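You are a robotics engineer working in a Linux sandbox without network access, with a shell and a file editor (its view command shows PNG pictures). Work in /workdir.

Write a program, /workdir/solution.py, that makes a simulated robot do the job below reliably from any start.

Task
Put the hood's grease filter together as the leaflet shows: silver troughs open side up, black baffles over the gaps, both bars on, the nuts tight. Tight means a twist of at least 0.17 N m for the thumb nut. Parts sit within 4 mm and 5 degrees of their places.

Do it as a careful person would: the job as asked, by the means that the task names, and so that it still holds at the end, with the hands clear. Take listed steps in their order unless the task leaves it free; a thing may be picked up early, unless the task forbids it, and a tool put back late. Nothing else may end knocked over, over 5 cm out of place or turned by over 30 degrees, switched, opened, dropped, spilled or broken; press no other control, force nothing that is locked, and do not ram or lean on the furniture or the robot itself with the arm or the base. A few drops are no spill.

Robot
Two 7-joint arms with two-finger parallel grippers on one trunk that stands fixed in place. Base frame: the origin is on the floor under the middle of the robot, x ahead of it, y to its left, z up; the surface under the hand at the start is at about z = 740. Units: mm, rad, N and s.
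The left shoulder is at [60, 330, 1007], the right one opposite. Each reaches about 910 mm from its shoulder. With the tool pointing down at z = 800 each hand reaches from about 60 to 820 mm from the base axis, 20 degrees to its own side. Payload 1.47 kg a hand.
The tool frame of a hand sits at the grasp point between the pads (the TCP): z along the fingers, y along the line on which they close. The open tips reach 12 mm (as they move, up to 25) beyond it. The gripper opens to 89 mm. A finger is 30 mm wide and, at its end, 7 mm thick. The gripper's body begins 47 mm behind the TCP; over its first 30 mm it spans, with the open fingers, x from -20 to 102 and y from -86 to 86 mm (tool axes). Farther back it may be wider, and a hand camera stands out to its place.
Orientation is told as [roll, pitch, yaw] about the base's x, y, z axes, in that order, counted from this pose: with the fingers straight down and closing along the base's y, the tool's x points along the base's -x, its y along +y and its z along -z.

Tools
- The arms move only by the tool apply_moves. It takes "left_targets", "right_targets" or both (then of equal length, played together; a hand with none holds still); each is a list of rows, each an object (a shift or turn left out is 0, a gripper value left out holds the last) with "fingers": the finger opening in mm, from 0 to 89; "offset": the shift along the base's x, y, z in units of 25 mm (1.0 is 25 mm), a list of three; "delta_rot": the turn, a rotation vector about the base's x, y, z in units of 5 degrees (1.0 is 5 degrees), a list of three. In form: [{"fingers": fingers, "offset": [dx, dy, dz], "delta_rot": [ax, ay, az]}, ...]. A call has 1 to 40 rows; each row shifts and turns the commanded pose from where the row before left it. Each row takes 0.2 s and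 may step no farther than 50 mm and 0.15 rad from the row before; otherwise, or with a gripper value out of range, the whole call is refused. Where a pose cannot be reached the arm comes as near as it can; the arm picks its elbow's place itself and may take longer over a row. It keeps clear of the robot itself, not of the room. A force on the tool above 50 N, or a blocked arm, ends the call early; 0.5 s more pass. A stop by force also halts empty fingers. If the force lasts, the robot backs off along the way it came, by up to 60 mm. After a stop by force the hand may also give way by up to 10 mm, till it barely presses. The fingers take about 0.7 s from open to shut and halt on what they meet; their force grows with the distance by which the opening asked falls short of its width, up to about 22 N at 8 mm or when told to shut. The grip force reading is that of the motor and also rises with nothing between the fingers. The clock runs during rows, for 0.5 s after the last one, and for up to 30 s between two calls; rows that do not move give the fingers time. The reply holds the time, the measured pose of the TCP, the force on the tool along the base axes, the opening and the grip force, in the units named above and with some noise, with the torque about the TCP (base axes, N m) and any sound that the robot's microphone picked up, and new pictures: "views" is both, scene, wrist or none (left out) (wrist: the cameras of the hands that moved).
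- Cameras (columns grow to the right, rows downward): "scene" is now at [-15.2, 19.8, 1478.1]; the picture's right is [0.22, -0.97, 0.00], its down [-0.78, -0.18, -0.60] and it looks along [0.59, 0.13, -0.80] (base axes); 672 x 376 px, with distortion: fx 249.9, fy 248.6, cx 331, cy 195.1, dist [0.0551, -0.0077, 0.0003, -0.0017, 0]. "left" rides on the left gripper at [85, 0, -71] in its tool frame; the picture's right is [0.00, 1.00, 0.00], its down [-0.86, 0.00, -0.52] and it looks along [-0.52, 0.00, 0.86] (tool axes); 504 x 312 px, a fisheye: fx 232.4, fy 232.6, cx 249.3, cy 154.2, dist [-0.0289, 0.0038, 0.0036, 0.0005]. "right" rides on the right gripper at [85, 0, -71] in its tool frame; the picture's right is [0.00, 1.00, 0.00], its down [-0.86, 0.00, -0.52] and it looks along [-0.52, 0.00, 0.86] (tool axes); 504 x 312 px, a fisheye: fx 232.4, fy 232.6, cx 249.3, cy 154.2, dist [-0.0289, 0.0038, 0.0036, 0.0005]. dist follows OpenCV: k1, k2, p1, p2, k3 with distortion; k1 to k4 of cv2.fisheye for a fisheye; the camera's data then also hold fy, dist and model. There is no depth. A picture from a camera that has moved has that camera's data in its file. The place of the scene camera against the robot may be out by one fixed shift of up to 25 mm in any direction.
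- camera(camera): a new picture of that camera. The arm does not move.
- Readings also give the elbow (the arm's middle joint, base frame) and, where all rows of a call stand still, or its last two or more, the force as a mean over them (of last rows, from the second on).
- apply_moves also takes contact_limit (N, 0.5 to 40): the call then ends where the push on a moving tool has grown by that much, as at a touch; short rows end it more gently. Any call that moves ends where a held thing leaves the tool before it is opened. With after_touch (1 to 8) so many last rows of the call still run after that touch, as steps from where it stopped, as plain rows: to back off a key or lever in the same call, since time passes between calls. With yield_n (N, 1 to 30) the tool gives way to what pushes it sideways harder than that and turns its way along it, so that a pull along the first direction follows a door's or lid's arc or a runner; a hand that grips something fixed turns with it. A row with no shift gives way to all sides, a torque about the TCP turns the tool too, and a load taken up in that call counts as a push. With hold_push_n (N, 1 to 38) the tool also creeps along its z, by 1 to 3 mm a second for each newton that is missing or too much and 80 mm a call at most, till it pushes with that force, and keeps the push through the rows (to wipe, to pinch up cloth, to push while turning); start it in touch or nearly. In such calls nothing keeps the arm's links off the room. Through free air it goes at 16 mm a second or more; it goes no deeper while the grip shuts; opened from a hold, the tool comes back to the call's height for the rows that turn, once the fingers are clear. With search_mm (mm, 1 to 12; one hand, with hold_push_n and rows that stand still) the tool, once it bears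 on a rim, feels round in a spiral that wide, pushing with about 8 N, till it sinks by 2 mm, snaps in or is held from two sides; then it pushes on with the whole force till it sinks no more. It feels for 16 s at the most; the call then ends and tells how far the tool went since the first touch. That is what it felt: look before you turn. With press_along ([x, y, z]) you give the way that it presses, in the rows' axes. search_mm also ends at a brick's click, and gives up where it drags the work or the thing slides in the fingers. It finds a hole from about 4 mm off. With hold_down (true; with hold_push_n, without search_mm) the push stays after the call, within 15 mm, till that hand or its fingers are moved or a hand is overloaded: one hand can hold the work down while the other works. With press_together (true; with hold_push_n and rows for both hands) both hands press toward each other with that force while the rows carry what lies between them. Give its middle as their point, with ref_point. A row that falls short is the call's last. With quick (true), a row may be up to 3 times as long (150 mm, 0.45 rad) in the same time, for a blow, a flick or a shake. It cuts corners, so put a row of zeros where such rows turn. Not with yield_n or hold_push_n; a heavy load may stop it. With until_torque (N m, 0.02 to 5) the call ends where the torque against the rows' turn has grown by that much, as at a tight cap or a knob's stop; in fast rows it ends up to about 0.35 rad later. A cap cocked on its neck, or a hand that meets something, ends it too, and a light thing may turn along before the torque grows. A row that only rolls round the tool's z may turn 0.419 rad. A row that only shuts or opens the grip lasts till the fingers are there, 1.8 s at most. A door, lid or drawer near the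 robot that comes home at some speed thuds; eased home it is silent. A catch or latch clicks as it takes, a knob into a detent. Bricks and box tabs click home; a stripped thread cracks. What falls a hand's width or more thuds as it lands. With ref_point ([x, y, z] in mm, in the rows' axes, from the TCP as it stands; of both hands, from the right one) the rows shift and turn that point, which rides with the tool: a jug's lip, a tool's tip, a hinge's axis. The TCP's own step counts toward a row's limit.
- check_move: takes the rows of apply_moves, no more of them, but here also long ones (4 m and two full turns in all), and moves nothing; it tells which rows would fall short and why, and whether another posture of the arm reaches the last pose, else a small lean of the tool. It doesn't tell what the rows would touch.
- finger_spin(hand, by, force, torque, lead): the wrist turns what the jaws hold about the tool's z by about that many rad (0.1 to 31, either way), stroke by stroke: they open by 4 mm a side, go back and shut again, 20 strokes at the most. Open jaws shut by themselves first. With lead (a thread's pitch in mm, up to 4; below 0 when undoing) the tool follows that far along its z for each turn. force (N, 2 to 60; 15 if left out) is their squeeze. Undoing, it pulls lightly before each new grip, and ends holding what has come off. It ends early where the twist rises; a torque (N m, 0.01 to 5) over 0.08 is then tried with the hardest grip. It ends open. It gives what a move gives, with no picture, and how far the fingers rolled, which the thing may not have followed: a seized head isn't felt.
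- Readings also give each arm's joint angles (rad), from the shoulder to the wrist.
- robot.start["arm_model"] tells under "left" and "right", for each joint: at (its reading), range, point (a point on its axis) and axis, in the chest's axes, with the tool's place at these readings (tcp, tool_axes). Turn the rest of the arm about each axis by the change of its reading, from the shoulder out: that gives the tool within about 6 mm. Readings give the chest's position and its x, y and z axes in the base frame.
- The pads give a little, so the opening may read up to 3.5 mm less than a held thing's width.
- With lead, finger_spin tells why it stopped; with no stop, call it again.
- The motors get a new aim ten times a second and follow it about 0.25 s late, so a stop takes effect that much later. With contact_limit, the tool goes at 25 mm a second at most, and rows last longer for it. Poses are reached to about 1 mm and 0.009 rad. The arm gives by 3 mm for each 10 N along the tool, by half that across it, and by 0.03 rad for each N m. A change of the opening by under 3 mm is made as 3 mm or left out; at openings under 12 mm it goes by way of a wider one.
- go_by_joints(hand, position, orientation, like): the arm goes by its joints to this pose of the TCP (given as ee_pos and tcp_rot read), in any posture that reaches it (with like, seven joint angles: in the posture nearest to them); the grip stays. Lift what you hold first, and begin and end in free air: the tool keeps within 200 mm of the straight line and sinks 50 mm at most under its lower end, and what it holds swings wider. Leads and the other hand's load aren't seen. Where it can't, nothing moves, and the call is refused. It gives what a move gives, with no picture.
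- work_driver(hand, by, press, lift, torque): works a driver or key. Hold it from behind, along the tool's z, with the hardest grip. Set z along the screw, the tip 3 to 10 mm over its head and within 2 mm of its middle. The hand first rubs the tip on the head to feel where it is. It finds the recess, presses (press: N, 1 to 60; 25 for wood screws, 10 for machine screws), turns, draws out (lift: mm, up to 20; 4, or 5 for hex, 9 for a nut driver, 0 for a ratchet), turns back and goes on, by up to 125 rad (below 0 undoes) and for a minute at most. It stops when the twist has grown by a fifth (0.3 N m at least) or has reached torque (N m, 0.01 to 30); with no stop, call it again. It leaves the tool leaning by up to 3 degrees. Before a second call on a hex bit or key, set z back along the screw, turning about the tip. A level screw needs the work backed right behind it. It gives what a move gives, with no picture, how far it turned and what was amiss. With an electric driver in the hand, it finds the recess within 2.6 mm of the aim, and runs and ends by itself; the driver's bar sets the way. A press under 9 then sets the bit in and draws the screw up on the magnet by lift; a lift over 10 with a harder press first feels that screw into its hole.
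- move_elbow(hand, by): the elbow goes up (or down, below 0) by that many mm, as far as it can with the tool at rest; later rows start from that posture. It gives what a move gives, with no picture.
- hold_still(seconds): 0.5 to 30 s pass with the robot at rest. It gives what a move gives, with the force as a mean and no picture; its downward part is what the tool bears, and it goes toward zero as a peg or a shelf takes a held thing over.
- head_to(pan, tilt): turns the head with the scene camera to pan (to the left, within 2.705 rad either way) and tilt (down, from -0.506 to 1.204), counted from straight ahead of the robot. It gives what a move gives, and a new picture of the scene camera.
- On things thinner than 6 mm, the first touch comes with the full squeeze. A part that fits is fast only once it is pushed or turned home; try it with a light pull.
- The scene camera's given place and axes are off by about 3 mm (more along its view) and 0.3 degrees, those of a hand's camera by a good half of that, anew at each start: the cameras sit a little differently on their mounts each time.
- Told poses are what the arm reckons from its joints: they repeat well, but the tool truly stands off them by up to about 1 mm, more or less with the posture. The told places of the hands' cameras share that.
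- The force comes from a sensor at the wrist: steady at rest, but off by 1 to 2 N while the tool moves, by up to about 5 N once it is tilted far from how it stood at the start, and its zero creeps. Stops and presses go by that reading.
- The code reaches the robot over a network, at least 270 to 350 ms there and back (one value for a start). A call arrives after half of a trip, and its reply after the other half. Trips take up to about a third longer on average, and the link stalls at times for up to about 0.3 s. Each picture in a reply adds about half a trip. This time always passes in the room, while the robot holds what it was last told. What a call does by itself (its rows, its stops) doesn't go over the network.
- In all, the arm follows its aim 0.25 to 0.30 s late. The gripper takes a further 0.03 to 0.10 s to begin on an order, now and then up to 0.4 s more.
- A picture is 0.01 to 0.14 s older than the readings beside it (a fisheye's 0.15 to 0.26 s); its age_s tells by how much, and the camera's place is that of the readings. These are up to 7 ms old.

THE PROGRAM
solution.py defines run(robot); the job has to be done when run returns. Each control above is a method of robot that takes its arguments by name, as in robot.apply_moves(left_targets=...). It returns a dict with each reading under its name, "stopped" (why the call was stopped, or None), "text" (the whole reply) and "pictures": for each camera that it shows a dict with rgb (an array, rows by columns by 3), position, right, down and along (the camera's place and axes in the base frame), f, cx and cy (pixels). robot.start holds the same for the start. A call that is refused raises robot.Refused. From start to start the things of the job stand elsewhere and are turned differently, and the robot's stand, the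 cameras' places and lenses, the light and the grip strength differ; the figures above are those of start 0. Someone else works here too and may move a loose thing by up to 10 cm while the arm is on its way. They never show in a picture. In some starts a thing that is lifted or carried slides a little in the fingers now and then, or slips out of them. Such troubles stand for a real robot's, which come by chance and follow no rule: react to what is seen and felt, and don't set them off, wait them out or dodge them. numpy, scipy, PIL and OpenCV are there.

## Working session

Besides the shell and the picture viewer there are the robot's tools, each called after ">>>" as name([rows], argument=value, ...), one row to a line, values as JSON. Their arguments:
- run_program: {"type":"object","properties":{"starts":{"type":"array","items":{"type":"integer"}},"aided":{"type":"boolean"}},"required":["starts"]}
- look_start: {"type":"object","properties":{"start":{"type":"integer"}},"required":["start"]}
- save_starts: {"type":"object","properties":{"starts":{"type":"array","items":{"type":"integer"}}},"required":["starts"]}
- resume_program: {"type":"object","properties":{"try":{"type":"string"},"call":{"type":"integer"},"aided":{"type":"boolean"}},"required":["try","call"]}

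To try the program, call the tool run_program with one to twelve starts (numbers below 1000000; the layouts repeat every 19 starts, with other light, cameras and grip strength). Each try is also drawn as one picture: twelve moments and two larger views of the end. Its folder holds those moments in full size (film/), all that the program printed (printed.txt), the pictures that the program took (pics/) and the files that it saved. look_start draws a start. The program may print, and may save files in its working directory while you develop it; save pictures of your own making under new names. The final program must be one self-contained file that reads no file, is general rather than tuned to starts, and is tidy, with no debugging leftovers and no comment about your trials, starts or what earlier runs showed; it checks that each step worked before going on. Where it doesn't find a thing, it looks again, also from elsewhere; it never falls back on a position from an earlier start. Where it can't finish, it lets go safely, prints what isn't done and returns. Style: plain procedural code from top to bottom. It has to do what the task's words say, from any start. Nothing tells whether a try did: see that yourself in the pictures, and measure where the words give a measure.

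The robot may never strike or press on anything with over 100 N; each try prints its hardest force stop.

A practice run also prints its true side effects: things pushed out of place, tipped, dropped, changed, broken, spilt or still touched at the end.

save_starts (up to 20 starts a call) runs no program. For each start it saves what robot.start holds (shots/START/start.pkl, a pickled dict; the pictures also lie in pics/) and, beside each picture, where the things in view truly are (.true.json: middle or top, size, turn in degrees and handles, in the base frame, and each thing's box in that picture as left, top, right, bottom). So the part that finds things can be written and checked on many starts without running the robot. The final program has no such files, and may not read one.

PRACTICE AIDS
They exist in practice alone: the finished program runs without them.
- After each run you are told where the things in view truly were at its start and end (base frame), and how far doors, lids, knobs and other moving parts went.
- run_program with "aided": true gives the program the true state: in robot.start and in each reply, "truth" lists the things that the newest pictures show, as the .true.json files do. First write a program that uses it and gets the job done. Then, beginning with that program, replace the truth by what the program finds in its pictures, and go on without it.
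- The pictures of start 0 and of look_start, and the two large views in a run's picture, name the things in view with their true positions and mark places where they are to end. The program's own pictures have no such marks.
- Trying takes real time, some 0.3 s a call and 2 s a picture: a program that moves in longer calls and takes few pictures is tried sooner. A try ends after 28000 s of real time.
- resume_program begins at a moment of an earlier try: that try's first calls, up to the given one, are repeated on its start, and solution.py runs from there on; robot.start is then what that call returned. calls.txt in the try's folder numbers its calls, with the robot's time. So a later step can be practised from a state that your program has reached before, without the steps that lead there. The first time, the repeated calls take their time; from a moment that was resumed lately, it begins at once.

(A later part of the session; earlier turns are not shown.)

```bash
cd /workdir && cat > tmp/ends029.txt <<'E'
101|filter frame middle [590.0, 38.0, 759.0], turned -90.0 degrees; silver trough middle [591.0, 134.0, 752.0], turned 90.0 degrees; silver trough middle [590.0, 86.0, 752.0], turned 90.0 degrees; silver trough middle [591.0, 38.0, 752.0], turned 90.0 degrees; silver trough middle [590.0, -10.0, 752.0], turned 90.0 degrees; silver trough middle [590.0, -58.0, 752.0], turned 90.0 degrees; black baffle middle [590.0, -35.0, 757.0], turned -90.0 degrees; black baffle middle [590.0, 12.0, 757.0], turned -90.0 degrees; black baffle middle [591.0, 60.0, 757.0], turned -90.0 degrees; black baffle middle [590.0, 108.0, 757.0], turned -90.0 degrees; clamp bar middle [675.0, 37.0, 775.0], turned -90.0 degrees; clamp bar middle [505.0, 39.0, 775.0], turned 90.0 degrees; thumb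 nut middle [505.0, -85.0, 777.0], turned -2.0 degrees; thumb nut middle [675.0, -85.0, 777.0], turned 28.0 degrees; thumb nut middle [506.0, 161.0, 777.0], turned 178.0 degrees; thumb nut middle [676.0, 161.0, 777.0], turned 172.0 degrees
105|filter frame middle [571.0, 49.0, 759.0], turned -94.0 degrees; silver trough middle [578.0, 144.0, 752.0], turned 86.0 degrees; silver trough middle [575.0, 97.0, 752.0], turned 87.0 degrees; silver trough middle [571.0, 48.0, 752.0], turned 87.0 degrees; silver trough middle [568.0, 1.0, 752.0], turned 86.0 degrees; silver trough middle [566.0, -47.0, 752.0], turned 87.0 degrees; black baffle middle [567.0, -24.0, 757.0], turned -94.0 degrees; black baffle middle [570.0, 23.0, 757.0], turned -94.0 degrees; black baffle middle [573.0, 72.0, 757.0], turned -93.0 degrees; black baffle middle [576.0, 120.0, 757.0], turned -94.0 degrees; clamp bar middle [657.0, 43.0, 775.0], turned -94.0 degrees; clamp bar middle [487.0, 54.0, 775.0], turned 87.0 degrees; thumb nut middle [479.0, -69.0, 777.0], turned -50.0 degrees; thumb nut middle [664.0, 166.0, 777.0], turned -96.0 degrees; thumb nut middle [494.0, 177.0, 777.0], turned 112.0 degrees; thumb nut middle [648.0, -79.0, 777.0], turned -63.0 degrees
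107|filter frame middle [564.0, 39.0, 759.0], turned -93.0 degrees; silver trough middle [570.0, 134.0, 752.0], turned 87.0 degrees; silver trough middle [567.0, 86.0, 752.0], turned 87.0 degrees; silver trough middle [559.0, -57.0, 752.0], turned 86.0 degrees; silver trough middle [564.0, 39.0, 752.0], turned 87.0 degrees; silver trough middle [561.0, -9.0, 752.0], turned 87.0 degrees; black baffle middle [560.0, -35.0, 757.0], turned -93.0 degrees; black baffle middle [563.0, 13.0, 757.0], turned -93.0 degrees; black baffle middle [566.0, 61.0, 757.0], turned -94.0 degrees; black baffle middle [569.0, 112.0, 757.0], turned 87.0 degrees; clamp bar middle [649.0, 33.0, 775.0], turned -94.0 degrees; clamp bar middle [479.0, 45.0, 775.0], turned -93.0 degrees; thumb nut middle [487.0, 167.0, 777.0], turned -119.0 degrees; thumb nut middle [656.0, 157.0, 777.0], turned 74.0 degrees; thumb nut middle [472.0, -79.0, 777.0], turned -142.0 degrees; thumb nut middle [641.0, -89.0, 777.0], turned -164.0 degrees
110|filter frame middle [580.0, 33.0, 759.0], turned 176.0 degrees; silver trough middle [676.0, 27.0, 752.0], turned -4.0 degrees; silver trough middle [628.0, 30.0, 752.0], turned -4.0 degrees; silver trough middle [580.0, 33.0, 752.0], turned -4.0 degrees; silver trough middle [533.0, 36.0, 752.0], turned -4.0 degrees; silver trough middle [484.0, 39.0, 752.0], turned -4.0 degrees; black baffle middle [653.0, 29.0, 757.0], turned -4.0 degrees; black baffle middle [605.0, 32.0, 757.0], turned -4.0 degrees; black baffle middle [558.0, 35.0, 757.0], turned -4.0 degrees; black baffle middle [509.0, 38.0, 757.0], turned -4.0 degrees; clamp bar middle [586.0, 119.0, 775.0], turned 176.0 degrees; clamp bar middle [575.0, -52.0, 775.0], turned 176.0 degrees; thumb nut middle [463.0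, 126.0, 777.0], turned 65.0 degrees; thumb nut middle [452.0, -44.0, 777.0], turned -126.0 degrees; thumb nut middle [697.0, -59.0, 777.0], turned -98.0 degrees; thumb nut middle [708.0, 110.0, 777.0], turned -41.0 degrees
111|filter frame middle [571.0, 48.0, 759.0], turned -96.0 degrees; silver trough middle [581.0, 144.0, 752.0], turned -96.0 degrees; silver trough middle [576.0, 96.0, 752.0], turned 84.0 degrees; silver trough middle [571.0, 48.0, 752.0], turned 84.0 degrees; silver trough middle [565.0, 0.0, 752.0], turned 84.0 degrees; silver trough middle [561.0, -47.0, 752.0], turned 84.0 degrees; black baffle middle [564.0, -25.0, 757.0], turned -96.0 degrees; black baffle middle [569.0, 22.0, 757.0], turned -96.0 degrees; black baffle middle [574.0, 71.0, 757.0], turned -96.0 degrees; black baffle middle [579.0, 119.0, 757.0], turned -96.0 degrees; clamp bar middle [486.0, 58.0, 775.0], turned -96.0 degrees; clamp bar middle [656.0, 40.0, 775.0], turned 84.0 degrees; thumb nut middle [669.0, 161.0, 777.0], turned -144.0 degrees; thumb nut middle [473.0, -65.0, 777.0], turned -136.0 degrees; thumb nut middle [500.0, 180.0, 777.0], turned -100.0 degrees; thumb nut middle [642.0, -83.0, 777.0], turned -124.0 degrees
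112|filter frame middle [634.0, 143.0, 759.0], turned -89.0 degrees; silver trough middle [632.0, 239.0, 752.0], turned -89.0 degrees; silver trough middle [633.0, 191.0, 752.0], turned 91.0 degrees; silver trough middle [634.0, 143.0, 752.0], turned -89.0 degrees; silver trough middle [635.0, 94.0, 752.0], turned 91.0 degrees; silver trough middle [636.0, 46.0, 752.0], turned 91.0 degrees; black baffle middle [635.0, 69.0, 757.0], turned -89.0 degrees; black baffle middle [633.0, 215.0, 757.0], turned 91.0 degrees; black baffle middle [634.0, 168.0, 757.0], turned 91.0 degrees; black baffle middle [635.0, 117.0, 757.0], turned 91.0 degrees; clamp bar middle [719.0, 144.0, 775.0], turned -89.0 degrees; clamp bar middle [550.0, 141.0, 775.0], turned 91.0 degrees; thumb nut middle [717.0, 267.0, 777.0], turned -158.0 degrees; thumb nut middle [547.0, 264.0, 777.0], turned 29.0 degrees; thumb nut middle [722.0, 21.0, 777.0], turned 10.0 degrees; thumb nut middle [552.0, 18.0, 777.0], turned -160.0 degrees
113|filter frame middle [587.0, 38.0, 759.0], turned -89.0 degrees; silver trough middle [586.0, 134.0, 752.0], turned 91.0 degrees; silver trough middle [586.0, 86.0, 752.0], turned 91.0 degrees; silver trough middle [586.0, 38.0, 752.0], turned 91.0 degrees; silver trough middle [588.0, -10.0, 752.0], turned 91.0 degrees; silver trough middle [588.0, -58.0, 752.0], turned 91.0 degrees; black baffle middle [588.0, -34.0, 757.0], turned -89.0 degrees; black baffle middle [588.0, 13.0, 757.0], turned -90.0 degrees; black baffle middle [587.0, 61.0, 757.0], turned -89.0 degrees; black baffle middle [587.0, 110.0, 757.0], turned -89.0 degrees; clamp bar middle [672.0, 39.0, 775.0], turned -89.0 degrees; clamp bar middle [502.0, 38.0, 775.0], turned 91.0 degrees; thumb nut middle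 [500.0, 160.0, 777.0], turned 144.0 degrees; thumb nut middle [673.0, -84.0, 777.0], turned -108.0 degrees; thumb nut middle [503.0, -86.0, 777.0], turned -13.0 degrees; thumb nut middle [670.0, 162.0, 777.0], turned -36.0 degrees
100|filter frame middle [566.0, 88.0, 759.0], turned -90.0 degrees; silver trough middle [567.0, 185.0, 752.0], turned 90.0 degrees; silver trough middle [566.0, 136.0, 752.0], turned 90.0 degrees; silver trough middle [567.0, 88.0, 752.0], turned 90.0 degrees; silver trough middle [566.0, 40.0, 752.0], turned 90.0 degrees; silver trough middle [566.0, -8.0, 752.0], turned 90.0 degrees; black baffle middle [567.0, 15.0, 757.0], turned -90.0 degrees; black baffle middle [566.0, 62.0, 757.0], turned -90.0 degrees; black baffle middle [566.0, 111.0, 757.0], turned -90.0 degrees; black baffle middle [566.0, 160.0, 757.0], turned 90.0 degrees; clamp bar middle [651.0, 88.0, 775.0], turned -90.0 degrees; clamp bar middle [481.0, 89.0, 775.0], turned 90.0 degrees; thumb nut middle [651.0, 211.0, 777.0], turned -25.0 degrees; thumb nut middle [652.0, -35.0, 777.0], turned -7.0 degrees; thumb nut middle [482.0, -35.0, 777.0], turned -133.0 degrees; thumb nut middle [481.0, 211.0, 777.0], turned 144.0 degrees
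102|filter frame middle [583.0, 56.0, 759.0], turned -174.0 degrees; silver trough middle [679.0, 65.0, 752.0], turned -174.0 degrees; silver trough middle [630.0, 61.0, 752.0], turned 6.0 degrees; silver trough middle [583.0, 56.0, 752.0], turned 6.0 degrees; silver trough middle [535.0, 50.0, 752.0], turned 6.0 degrees; silver trough middle [488.0, 45.0, 752.0], turned 6.0 degrees; black baffle middle [655.0, 64.0, 757.0], turned 6.0 degrees; black baffle middle [608.0, 59.0, 757.0], turned 6.0 degrees; black baffle middle [559.0, 54.0, 757.0], turned 6.0 degrees; black baffle middle [510.0, 49.0, 757.0], turned -174.0 degrees; clamp bar middle [575.0, 140.0, 775.0], turned 6.0 degrees; clamp bar middle [592.0, -28.0, 775.0], turned 6.0 degrees; thumb nut middle [469.0, -41.0, 777.0], turned 97.0 degrees; thumb nut middle [697.0, 153.0, 777.0], turned -57.0 degrees; thumb nut middle [452.0, 128.0, 777.0], turned -145.0 degrees; thumb nut middle [714.0, -17.0, 777.0], turned -84.0 degrees
103|filter frame middle [583.0, 47.0, 759.0], turned -6.0 degrees; silver trough middle [679.0, 37.0, 752.0], turned -6.0 degrees; silver trough middle [631.0, 42.0, 752.0], turned -6.0 degrees; silver trough middle [584.0, 47.0, 752.0], turned -6.0 degrees; silver trough middle [536.0, 52.0, 752.0], turned -6.0 degrees; silver trough middle [488.0, 56.0, 752.0], turned -6.0 degrees; black baffle middle [512.0, 54.0, 757.0], turned -6.0 degrees; black baffle middle [655.0, 40.0, 757.0], turned -6.0 degrees; black baffle middle [607.0, 45.0, 757.0], turned -6.0 degrees; black baffle middle [561.0, 50.0, 757.0], turned 174.0 degrees; clamp bar middle [592.0, 132.0, 775.0], turned -6.0 degrees; clamp bar middle [575.0, -38.0, 775.0], turned -6.0 degrees; thumb nut middle [452.0, -25.0, 777.0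], turned -6.0 degrees; thumb nut middle [697.0, -50.0, 777.0], turned -73.0 degrees; thumb nut middle [714.0, 120.0, 777.0], turned -120.0 degrees; thumb nut middle [469.0, 144.0, 777.0], turned 54.0 degrees
104|filter frame middle [604.0, -63.0, 759.0], turned -92.0 degrees; silver trough middle [608.0, 33.0, 752.0], turned 88.0 degrees; silver trough middle [606.0, -15.0, 752.0], turned 88.0 degrees; silver trough middle [604.0, -63.0, 752.0], turned 88.0 degrees; silver trough middle [601.0, -159.0, 752.0], turned -92.0 degrees; silver trough middle [603.0, -111.0, 752.0], turned -92.0 degrees; black baffle middle [602.0, -137.0, 757.0], turned 88.0 degrees; black baffle middle [603.0, -88.0, 757.0], turned -92.0 degrees; black baffle middle [606.0, -40.0, 757.0], turned -92.0 degrees; black baffle middle [608.0, 9.0, 757.0], turned -92.0 degrees; clamp bar middle [520.0, -59.0, 775.0], turned -92.0 degrees; clamp bar middle [690.0, -66.0, 775.0], turned 88.0 degrees; thumb nut middle [684.0, -189.0, 777.0], turned 28.0 degrees; thumb nut middle [694.0, 57.0, 777.0], turned 51.0 degrees; thumb nut middle [524.0, 63.0, 777.0], turned -55.0 degrees; thumb nut middle [514.0, -183.0, 777.0], turned -53.0 degrees
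106|filter frame middle [615.0, 3.0, 759.0], turned -173.0 degrees; silver trough middle [710.0, 14.0, 752.0], turned 7.0 degrees; silver trough middle [662.0, 9.0, 752.0], turned 7.0 degrees; silver trough middle [614.0, 2.0, 752.0], turned 7.0 degrees; silver trough middle [567.0, -4.0, 752.0], turned 7.0 degrees; silver trough middle [520.0, -9.0, 752.0], turned -173.0 degrees; black baffle middle [686.0, 12.0, 757.0], turned 7.0 degrees; black baffle middle [639.0, 6.0, 757.0], turned 7.0 degrees; black baffle middle [591.0, 0.0, 757.0], turned 7.0 degrees; black baffle middle [543.0, -6.0, 757.0], turned -173.0 degrees; clamp bar middle [605.0, 87.0, 775.0], turned 7.0 degrees; clamp bar middle [625.0, -81.0, 775.0], turned 7.0 degrees; thumb nut middle [747.0, -66.0, 777.0], turned -72.0 degrees; thumb nut middle [726.0, 102.0, 777.0], turned 87.0 degrees; thumb nut middle [482.0, 72.0, 777.0], turned 6.0 degrees; thumb nut middle [503.0, -96.0, 777.0], turned -24.0 degrees
E
cat > ends.py <<'E'
import re,sys,numpy as np
P={'silver trough':[(x,0,752) for x in(-96,-48,0,48,96)],'black baffle':[(x,0,757) for x in(-72,-24,24,72)],'clamp bar':[(0,y,775) for y in(-85,85)],'thumb nut':[(a*123.5,b*85,777) for a in(1,-1) for b in(1,-1)]}
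for l in open(sys.argv[1]):
    s,t=l.split('|'); it=[(n.strip(),np.array(eval(p)),float(a)) for n,p,a in re.findall(r'([a-z ]+) middle (\[.*?\]), turned (\S+) degrees',t)]
    _,c,a=it[0]; R=np.array([[np.cos(np.radians(a)),np.sin(np.radians(a))],[-np.sin(np.radians(a)),np.cos(np.radians(a))]])
    out={}
    for n,p,b in it[1:]:
        q=np.r_[R@(p-c)[:2],p[2]]; d=np.linalg.norm(np.array(P[n])-q,axis=1); k=d.argmin()
        ang=0 if 'nut' in n else abs((b-a-(0 if 'bar' in n else 90)+90)%180-90)
        out.setdefault(n,[]).append((k,d[k],ang))
    print(s,'  '.join('%s %d/%d %.1fmm %.0fdeg'%(n.split()[1],len({k for k,_,_ in v}),len(P[n]),max(d for _,d,_ in v),max(x for _,_,x in v)) for n,v in out.items()))
E
python3 ends.py tmp/ends029.txt
```

```text
101 trough 5/5 1.0mm 90deg  baffle 4/4 2.2mm 90deg  bar 2/2 1.0mm 0deg  nut 4/4 1.1mm 0deg
105 trough 5/5 1.7mm 90deg  baffle 4/4 2.2mm 90deg  bar 2/2 1.2mm 1deg  nut 4/4 1.6mm 0deg
107 trough 5/5 1.3mm 90deg  baffle 4/4 2.1mm 90deg  bar 2/2 1.6mm 1deg  nut 4/4 1.4mm 0deg
110 trough 5/5 0.9mm 90deg  baffle 4/4 2.0mm 90deg  bar 2/2 1.2mm 0deg  nut 4/4 1.4mm 0deg
111 trough 5/5 1.0mm 90deg  baffle 4/4 2.2mm 90deg  bar 2/2 1.2mm 0deg  nut 4/4 1.1mm 0deg
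112 trough 5/5 1.1mm 90deg  baffle 4/4 2.1mm 90deg  bar 2/2 1.1mm 0deg  nut 4/4 1.0mm 0deg
113 trough 5/5 1.0mm 90deg  baffle 4/4 1.3mm 90deg  bar 2/2 1.5mm 0deg  nut 4/4 1.5mm 0deg
100 trough 5/5 1.4mm 90deg  baffle 4/4 2.0mm 90deg  bar 2/2 1.0mm 0deg  nut 4/4 1.1mm 0deg
102 trough 5/5 1.2mm 90deg  baffle 4/4 1.5mm 90deg  bar 2/2 1.0mm 0deg  nut 4/4 1.5mm 0deg
103 trough 5/5 1.1mm 90deg  baffle 4/4 1.9mm 90deg  bar 2/2 1.0mm 0deg  nut 4/4 1.5mm 0deg
104 trough 5/5 0.7mm 90deg  baffle 4/4 2.1mm 90deg  bar 2/2 1.4mm 0deg  nut 4/4 0.9mm 0deg
106 trough 5/5 1.4mm 90deg  baffle 4/4 0.6mm 90deg  bar 2/2 0.5mm 0deg  nut 4/4 1.3mm 0deg
```

```bash
cd /workdir && sed -i "s/(b-a-(0 if 'bar' in n else 90)+90)/(b-a+90)/" ends.py && python3 ends.py tmp/ends029.txt && md5sum solution.py
```

```text
101 trough 5/5 1.0mm 0deg  baffle 4/4 2.2mm 0deg  bar 2/2 1.0mm 0deg  nut 4/4 1.1mm 0deg
105 trough 5/5 1.7mm 1deg  baffle 4/4 2.2mm 1deg  bar 2/2 1.2mm 1deg  nut 4/4 1.6mm 0deg
107 trough 5/5 1.3mm 1deg  baffle 4/4 2.1mm 1deg  bar 2/2 1.6mm 1deg  nut 4/4 1.4mm 0deg
110 trough 5/5 0.9mm 0deg  baffle 4/4 2.0mm 0deg  bar 2/2 1.2mm 0deg  nut 4/4 1.4mm 0deg
111 trough 5/5 1.0mm 0deg  baffle 4/4 2.2mm 0deg  bar 2/2 1.2mm 0deg  nut 4/4 1.1mm 0deg
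112 trough 5/5 1.1mm 0deg  baffle 4/4 2.1mm 0deg  bar 2/2 1.1mm 0deg  nut 4/4 1.0mm 0deg
113 trough 5/5 1.0mm 0deg  baffle 4/4 1.3mm 1deg  bar 2/2 1.5mm 0deg  nut 4/4 1.5mm 0deg
100 trough 5/5 1.4mm 0deg  baffle 4/4 2.0mm 0deg  bar 2/2 1.0mm 0deg  nut 4/4 1.1mm 0deg
102 trough 5/5 1.2mm 0deg  baffle 4/4 1.5mm 0deg  bar 2/2 1.0mm 0deg  nut 4/4 1.5mm 0deg
103 trough 5/5 1.1mm 0deg  baffle 4/4 1.9mm 0deg  bar 2/2 1.0mm 0deg  nut 4/4 1.5mm 0deg
104 trough 5/5 0.7mm 0deg  baffle 4/4 2.1mm 0deg  bar 2/2 1.4mm 0deg  nut 4/4 0.9mm 0deg
106 trough 5/5 1.4mm 0deg  baffle 4/4 0.6mm 0deg  bar 2/2 0.5mm 0deg  nut 4/4 1.3mm 0deg
3fbcd7815d0c143eeca5078908370ae1  solution.py
```

>>> run_program(starts=[108,109,114,115,116,117,118,1003,2011,3023,4049,5077], aided=false)

```text
start 108: the program ran to its end; ended at 1990 s after 704 calls; force stops 0; side effects: none; picture: runs/030_start108/film.png
truly, at the start (base frame, mm): filter frame middle [613.0, 25.0, 759.0], turned 179.0 degrees; silver trough middle [485.0, 275.0, 756.0], turned -2.0 degrees; silver trough middle [545.0, 274.0, 756.0], turned -2.0 degrees; silver trough middle [605.0, 272.0, 756.0], turned -2.0 degrees; silver trough middle [665.0, 270.0, 756.0], turned -2.0 degrees; silver trough middle [725.0, 269.0, 756.0], turned -2.0 degrees; black baffle middle [550.0, -232.0, 755.0], turned -3.0 degrees; black baffle middle [610.0, -235.0, 755.0], turned -3.0 degrees; black baffle middle [670.0, -238.0, 755.0], turned -3.0 degrees; black baffle middle [730.0, -242.0, 755.0], turned -3.0 degrees; clamp bar middle [613.0, 410.0, 759.0], turned -2.0 degrees; clamp bar middle [607.0, -373.0, 759.0], turned -3.0 degrees; thumb nut middle [500.0, -295.0, 755.0], turned 100.0 degrees; thumb nut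 middle [787.0, -205.0, 750.0], turned 80.0 degrees; thumb nut middle [453.0, -128.0, 751.0], turned -104.0 degrees; thumb nut middle [460.0, -201.0, 755.0], turned 123.0 degrees
truly, at the end (base frame, mm): filter frame middle [610.0, 25.0, 759.0], turned 179.0 degrees; silver trough middle [706.0, 22.0, 752.0], turned -2.0 degrees; silver trough middle [657.0, 24.0, 752.0], turned -1.0 degrees; silver trough middle [610.0, 25.0, 752.0], turned -1.0 degrees; silver trough middle [561.0, 27.0, 752.0], turned -1.0 degrees; silver trough middle [514.0, 27.0, 752.0], turned -1.0 degrees; black baffle middle [682.0, 24.0, 757.0], turned -1.0 degrees; black baffle middle [635.0, 25.0, 757.0], turned -1.0 degrees; black baffle middle [587.0, 26.0, 757.0], turned -1.0 degrees; black baffle middle [538.0, 27.0, 757.0], turned -1.0 degrees; clamp bar middle [612.0, 110.0, 775.0], turned -2.0 degrees; clamp bar middle [608.0, -59.0, 775.0], turned -1.0 degrees; thumb nut middle [731.0, -63.0, 777.0], turned 143.0 degrees; thumb nut middle [735.0, 107.0, 777.0], turned 66.0 degrees; thumb nut middle [485.0, -57.0, 777.0], turned 26.0 degrees; thumb nut middle [489.0, 113.0, 777.0], turned 114.0 degrees
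Setback: the left arm was stopped: stopped in row 1 (left hand): the held thing left the tool; the commanded pose is now the measured one
Setback: the right arm was stopped: stopped in row 5 (right hand): the held thing left the tool; the commanded pose is now the measured one
Setback: the right arm was stopped: stopped in row 6 (right hand): the held thing left the tool; the commanded pose is now the measured one
The filter is assembled and its nuts are tight.

start 109: the program ran to its end; ended at 1739 s after 647 calls; force stops 0; side effects: none; picture: runs/030_start109/film.png
truly, at the start (base frame, mm): filter frame middle [658.0, 43.0, 759.0], turned -88.0 degrees; silver trough middle [535.0, 319.0, 756.0], turned -2.0 degrees; silver trough middle [595.0, 317.0, 756.0], turned -2.0 degrees; silver trough middle [655.0, 315.0, 756.0], turned -2.0 degrees; silver trough middle [714.0, 313.0, 756.0], turned -2.0 degrees; silver trough middle [774.0, 311.0, 756.0], turned -2.0 degrees; black baffle middle [615.0, -235.0, 755.0], turned 0.0 degrees; black baffle middle [675.0, -235.0, 755.0], turned 0.0 degrees; black baffle middle [735.0, -235.0, 755.0], turned 0.0 degrees; black baffle middle [812.0, -208.0, 755.0], turned -176.0 degrees; clamp bar middle [664.0, 453.0, 759.0], turned -2.0 degrees; clamp bar middle [680.0, -373.0, 759.0], turned 0.0 degrees; thumb nut middle [512.0, -170.0, 751.0], turned 94.0 degrees; thumb nut middle [500.0, -229.0, 752.0], turned 94.0 degrees; thumb nut middle [535.0, -276.0, 755.0], turned 136.0 degrees; thumb nut middle [511.0, -336.0, 749.0], turned 153.0 degrees
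truly, at the end (base frame, mm): filter frame middle [653.0, 44.0, 759.0], turned -87.0 degrees; silver trough middle [647.0, 140.0, 752.0], turned 93.0 degrees; silver trough middle [650.0, 92.0, 752.0], turned 93.0 degrees; silver trough middle [652.0, 44.0, 752.0], turned 93.0 degrees; silver trough middle [655.0, -4.0, 752.0], turned 93.0 degrees; silver trough middle [657.0, -52.0, 752.0], turned 93.0 degrees; black baffle middle [657.0, -28.0, 757.0], turned -87.0 degrees; black baffle middle [654.0, 19.0, 757.0], turned -87.0 degrees; black baffle middle [651.0, 67.0, 757.0], turned -87.0 degrees; black baffle middle [649.0, 115.0, 757.0], turned -87.0 degrees; clamp bar middle [738.0, 48.0, 775.0], turned -87.0 degrees; clamp bar middle [568.0, 40.0, 775.0], turned 93.0 degrees; thumb nut middle [562.0, 162.0, 777.0], turned 87.0 degrees; thumb nut middle [731.0, 172.0, 777.0], turned -157.0 degrees; thumb nut middle [575.0, -83.0, 777.0], turned 141.0 degrees; thumb nut middle [745.0, -74.0, 777.0], turned -107.0 degrees
Setback: the left arm was stopped: stopped in row 4 (left hand): the held thing left the tool; the commanded pose is now the measured one
The filter is assembled and its nuts are tight.

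start 114: the program ran to its end; ended at 2726 s after 1146 calls; force stops 0; side effects: none; picture: runs/030_start114/film.png
truly, at the start (base frame, mm): filter frame middle [611.0, 87.0, 759.0], turned 93.0 degrees; silver trough middle [544.0, 354.0, 756.0], turned 1.0 degrees; silver trough middle [854.0, 432.0, 748.0], turned 177.0 degrees; silver trough middle [664.0, 357.0, 756.0], turned 1.0 degrees; silver trough middle [724.0, 358.0, 756.0], turned 1.0 degrees; silver trough middle [784.0, 359.0, 756.0], turned 1.0 degrees; black baffle middle [608.0, -185.0, 755.0], turned 2.0 degrees; black baffle middle [668.0, -183.0, 755.0], turned 2.0 degrees; black baffle middle [728.0, -181.0, 755.0], turned 2.0 degrees; black baffle middle [788.0, -180.0, 755.0], turned 2.0 degrees; clamp bar middle [666.0, 495.0, 759.0], turned 1.0 degrees; clamp bar middle [678.0, -321.0, 759.0], turned 2.0 degrees; thumb nut middle [559.0, -99.0, 755.0], turned 116.0 degrees; thumb nut middle [505.0, -157.0, 751.0], turned 136.0 degrees; thumb nut middle [543.0, -236.0, 755.0], turned 80.0 degrees; thumb nut middle [509.0, -322.0, 749.0], turned 71.0 degrees
truly, at the end (base frame, mm): filter frame middle [595.0, 87.0, 759.0], turned 94.0 degrees; silver trough middle [589.0, 183.0, 752.0], turned 94.0 degrees; silver trough middle [601.0, -8.0, 752.0], turned 94.0 degrees; silver trough middle [592.0, 136.0, 752.0], turned 94.0 degrees; silver trough middle [595.0, 88.0, 752.0], turned 94.0 degrees; silver trough middle [597.0, 39.0, 752.0], turned 94.0 degrees; black baffle middle [600.0, 14.0, 757.0], turned -86.0 degrees; black baffle middle [597.0, 63.0, 757.0], turned -87.0 degrees; black baffle middle [593.0, 110.0, 757.0], turned -86.0 degrees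; black baffle middle [590.0, 158.0, 757.0], turned 94.0 degrees; clamp bar middle [679.0, 94.0, 775.0], turned -86.0 degrees; clamp bar middle [510.0, 82.0, 775.0], turned 94.0 degrees; thumb nut middle [518.0, -41.0, 777.0], turned 167.0 degrees; thumb nut middle [502.0, 205.0, 777.0], turned 53.0 degrees; thumb nut middle [687.0, -30.0, 777.0], turned -169.0 degrees; thumb nut middle [672.0, 215.0, 777.0], turned 61.0 degrees
Setback: the left arm was stopped: stopped in row 4 (left hand): the held thing left the tool; the commanded pose is now the measured one
Setback: the fingers did not get hold of the trough
Setback: the trough is not where it was seen
Setback: a trough is still missing from the frame
The filter is assembled and its nuts are tight.

start 115: the program ran to its end; ended at 1636 s after 553 calls; force stops 0; side effects: none; picture: runs/030_start115/film.png
truly, at the start (base frame, mm): filter frame middle [581.0, 11.0, 759.0], turned 10.0 degrees; silver trough middle [458.0, 247.0, 755.0], turned -146.0 degrees; silver trough middle [565.0, 265.0, 756.0], turned 0.0 degrees; silver trough middle [625.0, 265.0, 756.0], turned 0.0 degrees; silver trough middle [685.0, 265.0, 756.0], turned 0.0 degrees; silver trough middle [745.0, 265.0, 756.0], turned 0.0 degrees; black baffle middle [565.0, -240.0, 755.0], turned -176.0 degrees; black baffle middle [615.0, -283.0, 755.0], turned 1.0 degrees; black baffle middle [673.0, -243.0, 755.0], turned -174.0 degrees; black baffle middle [735.0, -279.0, 755.0], turned 1.0 degrees; clamp bar middle [630.0, 403.0, 759.0], turned 0.0 degrees; clamp bar middle [623.0, -420.0, 759.0], turned 1.0 degrees; thumb nut middle [678.0, -370.0, 755.0], turned -179.0 degrees; thumb nut middle [494.0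, -261.0, 755.0], turned -89.0 degrees; thumb nut middle [446.0, -259.0, 752.0], turned -86.0 degrees; thumb nut middle [478.0, -354.0, 755.0], turned -174.0 degrees
truly, at the end (base frame, mm): filter frame middle [564.0, 13.0, 759.0], turned 10.0 degrees; silver trough middle [659.0, 30.0, 752.0], turned -170.0 degrees; silver trough middle [612.0, 22.0, 752.0], turned 10.0 degrees; silver trough middle [565.0, 13.0, 752.0], turned 10.0 degrees; silver trough middle [517.0, 6.0, 752.0], turned 10.0 degrees; silver trough middle [469.0, -3.0, 752.0], turned -170.0 degrees; black baffle middle [636.0, 26.0, 757.0], turned -170.0 degrees; black baffle middle [588.0, 18.0, 757.0], turned 10.0 degrees; black baffle middle [542.0, 9.0, 757.0], turned -170.0 degrees; black baffle middle [494.0, 1.0, 757.0], turned 10.0 degrees; clamp bar middle [550.0, 98.0, 775.0], turned 10.0 degrees; clamp bar middle [579.0, -71.0, 775.0], turned 10.0 degrees; thumb nut middle [428.0, 76.0, 777.0], turned 173.0 degrees; thumb nut middle [458.0, -92.0, 777.0], turned -40.0 degrees; thumb nut middle [670.0, 119.0, 777.0], turned -69.0 degrees; thumb nut middle [700.0, -49.0, 777.0], turned 176.0 degrees
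The filter is assembled and its nuts are tight.

start 116: the program ran to its end; ended at 2070 s after 741 calls; force stops 0; side effects: none; picture: runs/030_start116/film.png
truly, at the start (base frame, mm): filter frame middle [655.0, 10.0, 759.0], turned 163.0 degrees; silver trough middle [525.0, 279.0, 756.0], turned -1.0 degrees; silver trough middle [585.0, 278.0, 756.0], turned -1.0 degrees; silver trough middle [645.0, 278.0, 756.0], turned -1.0 degrees; silver trough middle [705.0, 277.0, 756.0], turned -1.0 degrees; silver trough middle [765.0, 276.0, 756.0], turned -1.0 degrees; black baffle middle [602.0, -258.0, 755.0], turned 1.0 degrees; black baffle middle [662.0, -257.0, 755.0], turned 1.0 degrees; black baffle middle [736.0, -235.0, 755.0], turned -177.0 degrees; black baffle middle [782.0, -254.0, 755.0], turned 1.0 degrees; clamp bar middle [728.0, 405.0, 759.0], turned 176.0 degrees; clamp bar middle [522.0, -387.0, 759.0], turned 0.0 degrees; thumb nut middle [546.0, -171.0, 755.0], turned -15.0 degrees; thumb nut middle [507.0, -165.0, 755.0], turned -149.0 degrees; thumb nut middle [507.0, -228.0, 755.0], turned -93.0 degrees; thumb nut middle [539.0, -276.0, 755.0], turned -32.0 degrees
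truly, at the end (base frame, mm): filter frame middle [650.0, 11.0, 759.0], turned 164.0 degrees; silver trough middle [743.0, -15.0, 752.0], turned -16.0 degrees; silver trough middle [696.0, -3.0, 752.0], turned -16.0 degrees; silver trough middle [650.0, 10.0, 752.0], turned -16.0 degrees; silver trough middle [604.0, 24.0, 752.0], turned -16.0 degrees; silver trough middle [559.0, 37.0, 752.0], turned -16.0 degrees; black baffle middle [719.0, -9.0, 757.0], turned -16.0 degrees; black baffle middle [674.0, 4.0, 757.0], turned -16.0 degrees; black baffle middle [627.0, 17.0, 757.0], turned 164.0 degrees; black baffle middle [581.0, 30.0, 757.0], turned -16.0 degrees; clamp bar middle [674.0, 92.0, 775.0], turned 164.0 degrees; clamp bar middle [628.0, -71.0, 775.0], turned -16.0 degrees; thumb nut middle [792.0, 59.0, 777.0], turned -83.0 degrees; thumb nut middle [509.0, -37.0, 777.0], turned -96.0 degrees; thumb nut middle [745.0, -105.0, 777.0], turned -39.0 degrees; thumb nut middle [556.0, 127.0, 777.0], turned -36.0 degrees
Setback: a trough does not sit in its place
Setback: a trough does not sit in its place
Setback: the left arm was stopped: stopped in row 3 (left hand): the held thing left the tool; the commanded pose is now the measured one
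Setback: the nut does not get tight
The filter is assembled and its nuts are tight.

start 117: the program ran to its end; ended at 1715 s after 622 calls; force stops 0; side effects: none; picture: runs/030_start117/film.png
truly, at the start (base frame, mm): filter frame middle [682.0, 91.0, 759.0], turned -84.0 degrees; silver trough middle [605.0, 365.0, 756.0], turned 0.0 degrees; silver trough middle [665.0, 365.0, 756.0], turned 0.0 degrees; silver trough middle [725.0, 365.0, 756.0], turned 0.0 degrees; silver trough middle [785.0, 365.0, 756.0], turned 0.0 degrees; silver trough middle [851.0, 442.0, 756.0], turned 15.0 degrees; black baffle middle [646.0, -183.0, 755.0], turned 0.0 degrees; black baffle middle [706.0, -182.0, 755.0], turned 0.0 degrees; black baffle middle [766.0, -182.0, 755.0], turned 0.0 degrees; black baffle middle [826.0, -181.0, 755.0], turned 0.0 degrees; clamp bar middle [627.0, 510.0, 759.0], turned -175.0 degrees; clamp bar middle [770.0, -323.0, 759.0], turned 175.0 degrees; thumb nut middle [586.0, -103.0, 755.0], turned -90.0 degrees; thumb nut middle [897.0, -230.0, 747.0], turned 94.0 degrees; thumb nut middle [573.0, -190.0, 755.0], turned -46.0 degrees; thumb nut middle [587.0, -268.0, 755.0], turned -90.0 degrees
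truly, at the end (base frame, mm): filter frame middle [675.0, 88.0, 759.0], turned -84.0 degrees; silver trough middle [664.0, 184.0, 752.0], turned 96.0 degrees; silver trough middle [669.0, 136.0, 752.0], turned 96.0 degrees; silver trough middle [674.0, 88.0, 752.0], turned 96.0 degrees; silver trough middle [679.0, 40.0, 752.0], turned 96.0 degrees; silver trough middle [684.0, -8.0, 752.0], turned 96.0 degrees; black baffle middle [682.0, 16.0, 757.0], turned -84.0 degrees; black baffle middle [677.0, 63.0, 757.0], turned -85.0 degrees; black baffle middle [667.0, 161.0, 757.0], turned 96.0 degrees; black baffle middle [672.0, 112.0, 757.0], turned -84.0 degrees; clamp bar middle [760.0, 98.0, 775.0], turned 96.0 degrees; clamp bar middle [591.0, 80.0, 775.0], turned -84.0 degrees; thumb nut middle [578.0, 202.0, 777.0], turned -117.0 degrees; thumb nut middle [747.0, 219.0, 777.0], turned 128.0 degrees; thumb nut middle [772.0, -25.0, 777.0], turned 61.0 degrees; thumb nut middle [603.0, -43.0, 777.0], turned -132.0 degrees
The filter is assembled and its nuts are tight.

start 118: the program ran to its end; ended at 1945 s after 600 calls; force stops 0; side effects: none; picture: runs/030_start118/film.png
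truly, at the start (base frame, mm): filter frame middle [629.0, 41.0, 759.0], turned -170.0 degrees; silver trough middle [502.0, 320.0, 756.0], turned -1.0 degrees; silver trough middle [562.0, 320.0, 756.0], turned -1.0 degrees; silver trough middle [622.0, 319.0, 756.0], turned -1.0 degrees; silver trough middle [797.0, 377.0, 753.0], turned 2.0 degrees; silver trough middle [742.0, 318.0, 756.0], turned -1.0 degrees; black baffle middle [538.0, -240.0, 755.0], turned 8.0 degrees; black baffle middle [597.0, -232.0, 755.0], turned 8.0 degrees; black baffle middle [657.0, -224.0, 755.0], turned 8.0 degrees; black baffle middle [725.0, -217.0, 755.0], turned -176.0 degrees; clamp bar middle [628.0, 457.0, 759.0], turned -1.0 degrees; clamp bar middle [621.0, -368.0, 759.0], turned 8.0 degrees; thumb nut middle [459.0, -180.0, 755.0], turned -30.0 degrees; thumb nut middle [475.0, -223.0, 755.0], turned -82.0 degrees; thumb nut middle [494.0, -283.0, 755.0], turned -165.0 degrees; thumb nut middle [453.0, -372.0, 751.0], turned 11.0 degrees
truly, at the end (base frame, mm): filter frame middle [624.0, 39.0, 759.0], turned -170.0 degrees; silver trough middle [718.0, 56.0, 752.0], turned 11.0 degrees; silver trough middle [671.0, 47.0, 752.0], turned 10.0 degrees; silver trough middle [624.0, 38.0, 752.0], turned 10.0 degrees; silver trough middle [530.0, 21.0, 752.0], turned 10.0 degrees; silver trough middle [576.0, 29.0, 752.0], turned 10.0 degrees; black baffle middle [695.0, 52.0, 757.0], turned 11.0 degrees; black baffle middle [648.0, 43.0, 757.0], turned 10.0 degrees; black baffle middle [600.0, 34.0, 757.0], turned 11.0 degrees; black baffle middle [553.0, 25.0, 757.0], turned -169.0 degrees; clamp bar middle [609.0, 122.0, 775.0], turned 10.0 degrees; clamp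 bar middle [640.0, -45.0, 775.0], turned 11.0 degrees; thumb nut middle [760.0, -23.0, 777.0], turned 67.0 degrees; thumb nut middle [518.0, -67.0, 777.0], turned -119.0 degrees; thumb nut middle [488.0, 100.0, 777.0], turned 176.0 degrees; thumb nut middle [729.0, 145.0, 777.0], turned 132.0 degrees
Setback: the baffle is no longer where it was
The filter is assembled and its nuts are tight.

start 1003: the program ran to its end; ended at 1715 s after 567 calls; force stops 0; side effects: none; picture: runs/030_start1003/film.png
truly, at the start (base frame, mm): filter frame middle [594.0, 31.0, 759.0], turned 177.0 degrees; silver trough middle [460.0, 298.0, 755.0], turned -32.0 degrees; silver trough middle [565.0, 315.0, 756.0], turned 0.0 degrees; silver trough middle [625.0, 315.0, 756.0], turned 0.0 degrees; silver trough middle [685.0, 315.0, 756.0], turned 0.0 degrees; silver trough middle [745.0, 315.0, 756.0], turned 0.0 degrees; black baffle middle [565.0, -235.0, 755.0], turned 0.0 degrees; black baffle middle [625.0, -235.0, 755.0], turned 0.0 degrees; black baffle middle [685.0, -235.0, 755.0], turned 0.0 degrees; black baffle middle [745.0, -235.0, 755.0], turned 0.0 degrees; clamp bar middle [550.0, 459.0, 759.0], turned -176.0 degrees; clamp bar middle [593.0, -381.0, 759.0], turned 172.0 degrees; thumb nut middle [507.0, -196.0, 755.0], turned -1.0 degrees; thumb nut middle [517.0, -305.0, 755.0], turned 169.0 degrees; thumb nut middle [505.0, -265.0, 755.0], turned -90.0 degrees; thumb nut middle [461.0, -264.0, 749.0], turned 166.0 degrees
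truly, at the end (base frame, mm): filter frame middle [576.0, 27.0, 759.0], turned 177.0 degrees; silver trough middle [673.0, 21.0, 752.0], turned -3.0 degrees; silver trough middle [625.0, 25.0, 752.0], turned -3.0 degrees; silver trough middle [577.0, 26.0, 752.0], turned -3.0 degrees; silver trough middle [528.0, 29.0, 752.0], turned -3.0 degrees; silver trough middle [481.0, 31.0, 752.0], turned -3.0 degrees; black baffle middle [650.0, 23.0, 757.0], turned -3.0 degrees; black baffle middle [601.0, 26.0, 757.0], turned -3.0 degrees; black baffle middle [553.0, 29.0, 757.0], turned -3.0 degrees; black baffle middle [504.0, 31.0, 757.0], turned 177.0 degrees; clamp bar middle [581.0, 111.0, 775.0], turned 177.0 degrees; clamp bar middle [571.0, -58.0, 775.0], turned 177.0 degrees; thumb nut middle [458.0, 118.0, 777.0], turned 20.0 degrees; thumb nut middle [449.0, -52.0, 777.0], turned 160.0 degrees; thumb nut middle [695.0, -64.0, 777.0], turned -98.0 degrees; thumb nut middle [703.0, 105.0, 777.0], turned 159.0 degrees
The filter is assembled and its nuts are tight.

start 2011: the program ran to its end; ended at 1605 s after 589 calls; force stops 0; side effects: none; picture: runs/030_start2011/film.png
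truly, at the start (base frame, mm): filter frame middle [572.0, 47.0, 759.0], turned -97.0 degrees; silver trough middle [460.0, 413.0, 753.0], turned 179.0 degrees; silver trough middle [565.0, 315.0, 756.0], turned 0.0 degrees; silver trough middle [625.0, 315.0, 756.0], turned 0.0 degrees; silver trough middle [685.0, 315.0, 756.0], turned 0.0 degrees; silver trough middle [745.0, 315.0, 756.0], turned 0.0 degrees; black baffle middle [546.0, -231.0, 755.0], turned -1.0 degrees; black baffle middle [606.0, -231.0, 755.0], turned -1.0 degrees; black baffle middle [666.0, -232.0, 755.0], turned -1.0 degrees; black baffle middle [726.0, -233.0, 755.0], turned -1.0 degrees; clamp bar middle [630.0, 453.0, 759.0], turned 0.0 degrees; clamp bar middle [609.0, -369.0, 759.0], turned -1.0 degrees; thumb nut middle [487.0, -150.0, 755.0], turned -91.0 degrees; thumb nut middle [461.0, -197.0, 755.0], turned -168.0 degrees; thumb nut middle [486.0, -260.0, 755.0], turned -91.0 degrees; thumb nut middle [467.0, -326.0, 755.0], turned -112.0 degrees
truly, at the end (base frame, mm): filter frame middle [570.0, 50.0, 759.0], turned -96.0 degrees; silver trough middle [581.0, 146.0, 752.0], turned -96.0 degrees; silver trough middle [576.0, 98.0, 752.0], turned 84.0 degrees; silver trough middle [570.0, 51.0, 752.0], turned 84.0 degrees; silver trough middle [565.0, 2.0, 752.0], turned 84.0 degrees; silver trough middle [560.0, -45.0, 752.0], turned 84.0 degrees; black baffle middle [563.0, -22.0, 757.0], turned -96.0 degrees; black baffle middle [568.0, 26.0, 757.0], turned -96.0 degrees; black baffle middle [573.0, 73.0, 757.0], turned -96.0 degrees; black baffle middle [578.0, 123.0, 757.0], turned -96.0 degrees; clamp bar middle [486.0, 60.0, 775.0], turned -96.0 degrees; clamp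 bar middle [655.0, 42.0, 775.0], turned 84.0 degrees; thumb nut middle [668.0, 164.0, 777.0], turned 143.0 degrees; thumb nut middle [473.0, -63.0, 777.0], turned -177.0 degrees; thumb nut middle [499.0, 182.0, 777.0], turned -98.0 degrees; thumb nut middle [642.0, -81.0, 777.0], turned -16.0 degrees
Setback: the baffle is no longer where it was
The filter is assembled and its nuts are tight.

start 3023: the program ran to its end; ended at 1798 s after 647 calls; force stops 0; side effects: none; picture: runs/030_start3023/film.png
truly, at the start (base frame, mm): filter frame middle [655.0, 10.0, 759.0], turned 163.0 degrees; silver trough middle [525.0, 279.0, 756.0], turned -1.0 degrees; silver trough middle [585.0, 278.0, 756.0], turned -1.0 degrees; silver trough middle [645.0, 278.0, 756.0], turned -1.0 degrees; silver trough middle [705.0, 277.0, 756.0], turned -1.0 degrees; silver trough middle [765.0, 276.0, 756.0], turned -1.0 degrees; black baffle middle [602.0, -258.0, 755.0], turned 1.0 degrees; black baffle middle [662.0, -257.0, 755.0], turned 1.0 degrees; black baffle middle [736.0, -235.0, 755.0], turned -177.0 degrees; black baffle middle [782.0, -254.0, 755.0], turned 1.0 degrees; clamp bar middle [728.0, 405.0, 759.0], turned 176.0 degrees; clamp bar middle [522.0, -387.0, 759.0], turned 0.0 degrees; thumb nut middle [546.0, -171.0, 755.0], turned -15.0 degrees; thumb nut middle [507.0, -165.0, 755.0], turned -149.0 degrees; thumb nut middle [507.0, -228.0, 755.0], turned -93.0 degrees; thumb nut middle [539.0, -276.0, 755.0], turned -32.0 degrees
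truly, at the end (base frame, mm): filter frame middle [648.0, 0.0, 759.0], turned 162.0 degrees; silver trough middle [739.0, -29.0, 752.0], turned -18.0 degrees; silver trough middle [693.0, -15.0, 752.0], turned -17.0 degrees; silver trough middle [647.0, 0.0, 752.0], turned -18.0 degrees; silver trough middle [601.0, 14.0, 752.0], turned -18.0 degrees; silver trough middle [557.0, 29.0, 752.0], turned -18.0 degrees; black baffle middle [715.0, -21.0, 757.0], turned -18.0 degrees; black baffle middle [669.0, -7.0, 757.0], turned -17.0 degrees; black baffle middle [625.0, 7.0, 757.0], turned 162.0 degrees; black baffle middle [578.0, 21.0, 757.0], turned -18.0 degrees; clamp bar middle [673.0, 81.0, 775.0], turned 162.0 degrees; clamp bar middle [623.0, -82.0, 775.0], turned -18.0 degrees; thumb nut middle [791.0, 44.0, 777.0], turned 79.0 degrees; thumb nut middle [505.0, -44.0, 777.0], turned -86.0 degrees; thumb nut middle [740.0, -118.0, 777.0], turned -13.0 degrees; thumb nut middle [556.0, 118.0, 777.0], turned 23.0 degrees
Setback: the fingers did not get hold of the trough
The filter is assembled and its nuts are tight.

start 4049: the program ran to its end; ended at 1944 s after 769 calls; force stops 0; side effects: none; picture: runs/030_start4049/film.png
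truly, at the start (base frame, mm): filter frame middle [655.0, 10.0, 759.0], turned 163.0 degrees; silver trough middle [525.0, 279.0, 756.0], turned -1.0 degrees; silver trough middle [585.0, 278.0, 756.0], turned -1.0 degrees; silver trough middle [645.0, 278.0, 756.0], turned -1.0 degrees; silver trough middle [705.0, 277.0, 756.0], turned -1.0 degrees; silver trough middle [765.0, 276.0, 756.0], turned -1.0 degrees; black baffle middle [602.0, -258.0, 755.0], turned 1.0 degrees; black baffle middle [662.0, -257.0, 755.0], turned 1.0 degrees; black baffle middle [736.0, -235.0, 755.0], turned -177.0 degrees; black baffle middle [782.0, -254.0, 755.0], turned 1.0 degrees; clamp bar middle [728.0, 405.0, 759.0], turned 176.0 degrees; clamp bar middle [522.0, -387.0, 759.0], turned 0.0 degrees; thumb nut middle [546.0, -171.0, 755.0], turned -15.0 degrees; thumb nut middle [507.0, -165.0, 755.0], turned -149.0 degrees; thumb nut middle [507.0, -228.0, 755.0], turned -93.0 degrees; thumb nut middle [539.0, -276.0, 755.0], turned -32.0 degrees
truly, at the end (base frame, mm): filter frame middle [651.0, 11.0, 759.0], turned 164.0 degrees; silver trough middle [743.0, -16.0, 752.0], turned -16.0 degrees; silver trough middle [697.0, -2.0, 752.0], turned -16.0 degrees; silver trough middle [651.0, 11.0, 752.0], turned -16.0 degrees; silver trough middle [604.0, 24.0, 752.0], turned -16.0 degrees; silver trough middle [560.0, 37.0, 752.0], turned -16.0 degrees; black baffle middle [720.0, -9.0, 757.0], turned -17.0 degrees; black baffle middle [674.0, 5.0, 757.0], turned -16.0 degrees; black baffle middle [628.0, 17.0, 757.0], turned 164.0 degrees; black baffle middle [581.0, 31.0, 757.0], turned -16.0 degrees; clamp bar middle [676.0, 92.0, 775.0], turned 164.0 degrees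; clamp bar middle [628.0, -70.0, 775.0], turned -16.0 degrees; thumb nut middle [793.0, 58.0, 777.0], turned 5.0 degrees; thumb nut middle [509.0, -36.0, 777.0], turned -100.0 degrees; thumb nut middle [746.0, -105.0, 777.0], turned -11.0 degrees; thumb nut middle [557.0, 127.0, 777.0], turned -83.0 degrees
Setback: the nut has shifted in the fingers
The filter is assembled and its nuts are tight.

start 5077: the program ran to its end; ended at 1937 s after 763 calls; force stops 0; side effects: none; picture: runs/030_start5077/film.png
truly, at the start (base frame, mm): filter frame middle [629.0, 41.0, 759.0], turned -170.0 degrees; silver trough middle [502.0, 320.0, 756.0], turned -1.0 degrees; silver trough middle [562.0, 320.0, 756.0], turned -1.0 degrees; silver trough middle [622.0, 319.0, 756.0], turned -1.0 degrees; silver trough middle [797.0, 377.0, 753.0], turned 2.0 degrees; silver trough middle [742.0, 318.0, 756.0], turned -1.0 degrees; black baffle middle [538.0, -240.0, 755.0], turned 8.0 degrees; black baffle middle [597.0, -232.0, 755.0], turned 8.0 degrees; black baffle middle [657.0, -224.0, 755.0], turned 8.0 degrees; black baffle middle [725.0, -217.0, 755.0], turned -176.0 degrees; clamp bar middle [628.0, 457.0, 759.0], turned -1.0 degrees; clamp bar middle [621.0, -368.0, 759.0], turned 8.0 degrees; thumb nut middle [459.0, -180.0, 755.0], turned -30.0 degrees; thumb nut middle [475.0, -223.0, 755.0], turned -82.0 degrees; thumb nut middle [494.0, -283.0, 755.0], turned -165.0 degrees; thumb nut middle [453.0, -372.0, 751.0], turned 11.0 degrees
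truly, at the end (base frame, mm): filter frame middle [624.0, 38.0, 759.0], turned -170.0 degrees; silver trough middle [718.0, 55.0, 752.0], turned 11.0 degrees; silver trough middle [671.0, 47.0, 752.0], turned 11.0 degrees; silver trough middle [623.0, 38.0, 752.0], turned 10.0 degrees; silver trough middle [530.0, 20.0, 752.0], turned 10.0 degrees; silver trough middle [576.0, 28.0, 752.0], turned 10.0 degrees; black baffle middle [694.0, 51.0, 757.0], turned 10.0 degrees; black baffle middle [647.0, 43.0, 757.0], turned 10.0 degrees; black baffle middle [600.0, 34.0, 757.0], turned 10.0 degrees; black baffle middle [552.0, 25.0, 757.0], turned -169.0 degrees; clamp bar middle [608.0, 121.0, 775.0], turned 10.0 degrees; clamp bar middle [639.0, -45.0, 775.0], turned 10.0 degrees; thumb nut middle [760.0, -24.0, 777.0], turned 67.0 degrees; thumb nut middle [518.0, -68.0, 777.0], turned -124.0 degrees; thumb nut middle [487.0, 99.0, 777.0], turned -68.0 degrees; thumb nut middle [729.0, 144.0, 777.0], turned 145.0 degrees
Setback: the baffle is no longer where it was
Setback: the left arm was stopped: stopped in row 6 (left hand): the held thing left the tool; the commanded pose is now the measured one
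Setback: the right arm was stopped: stopped in row 10 (right hand): the held thing left the tool; the commanded pose is now the measured one
The filter is assembled and its nuts are tight.
```

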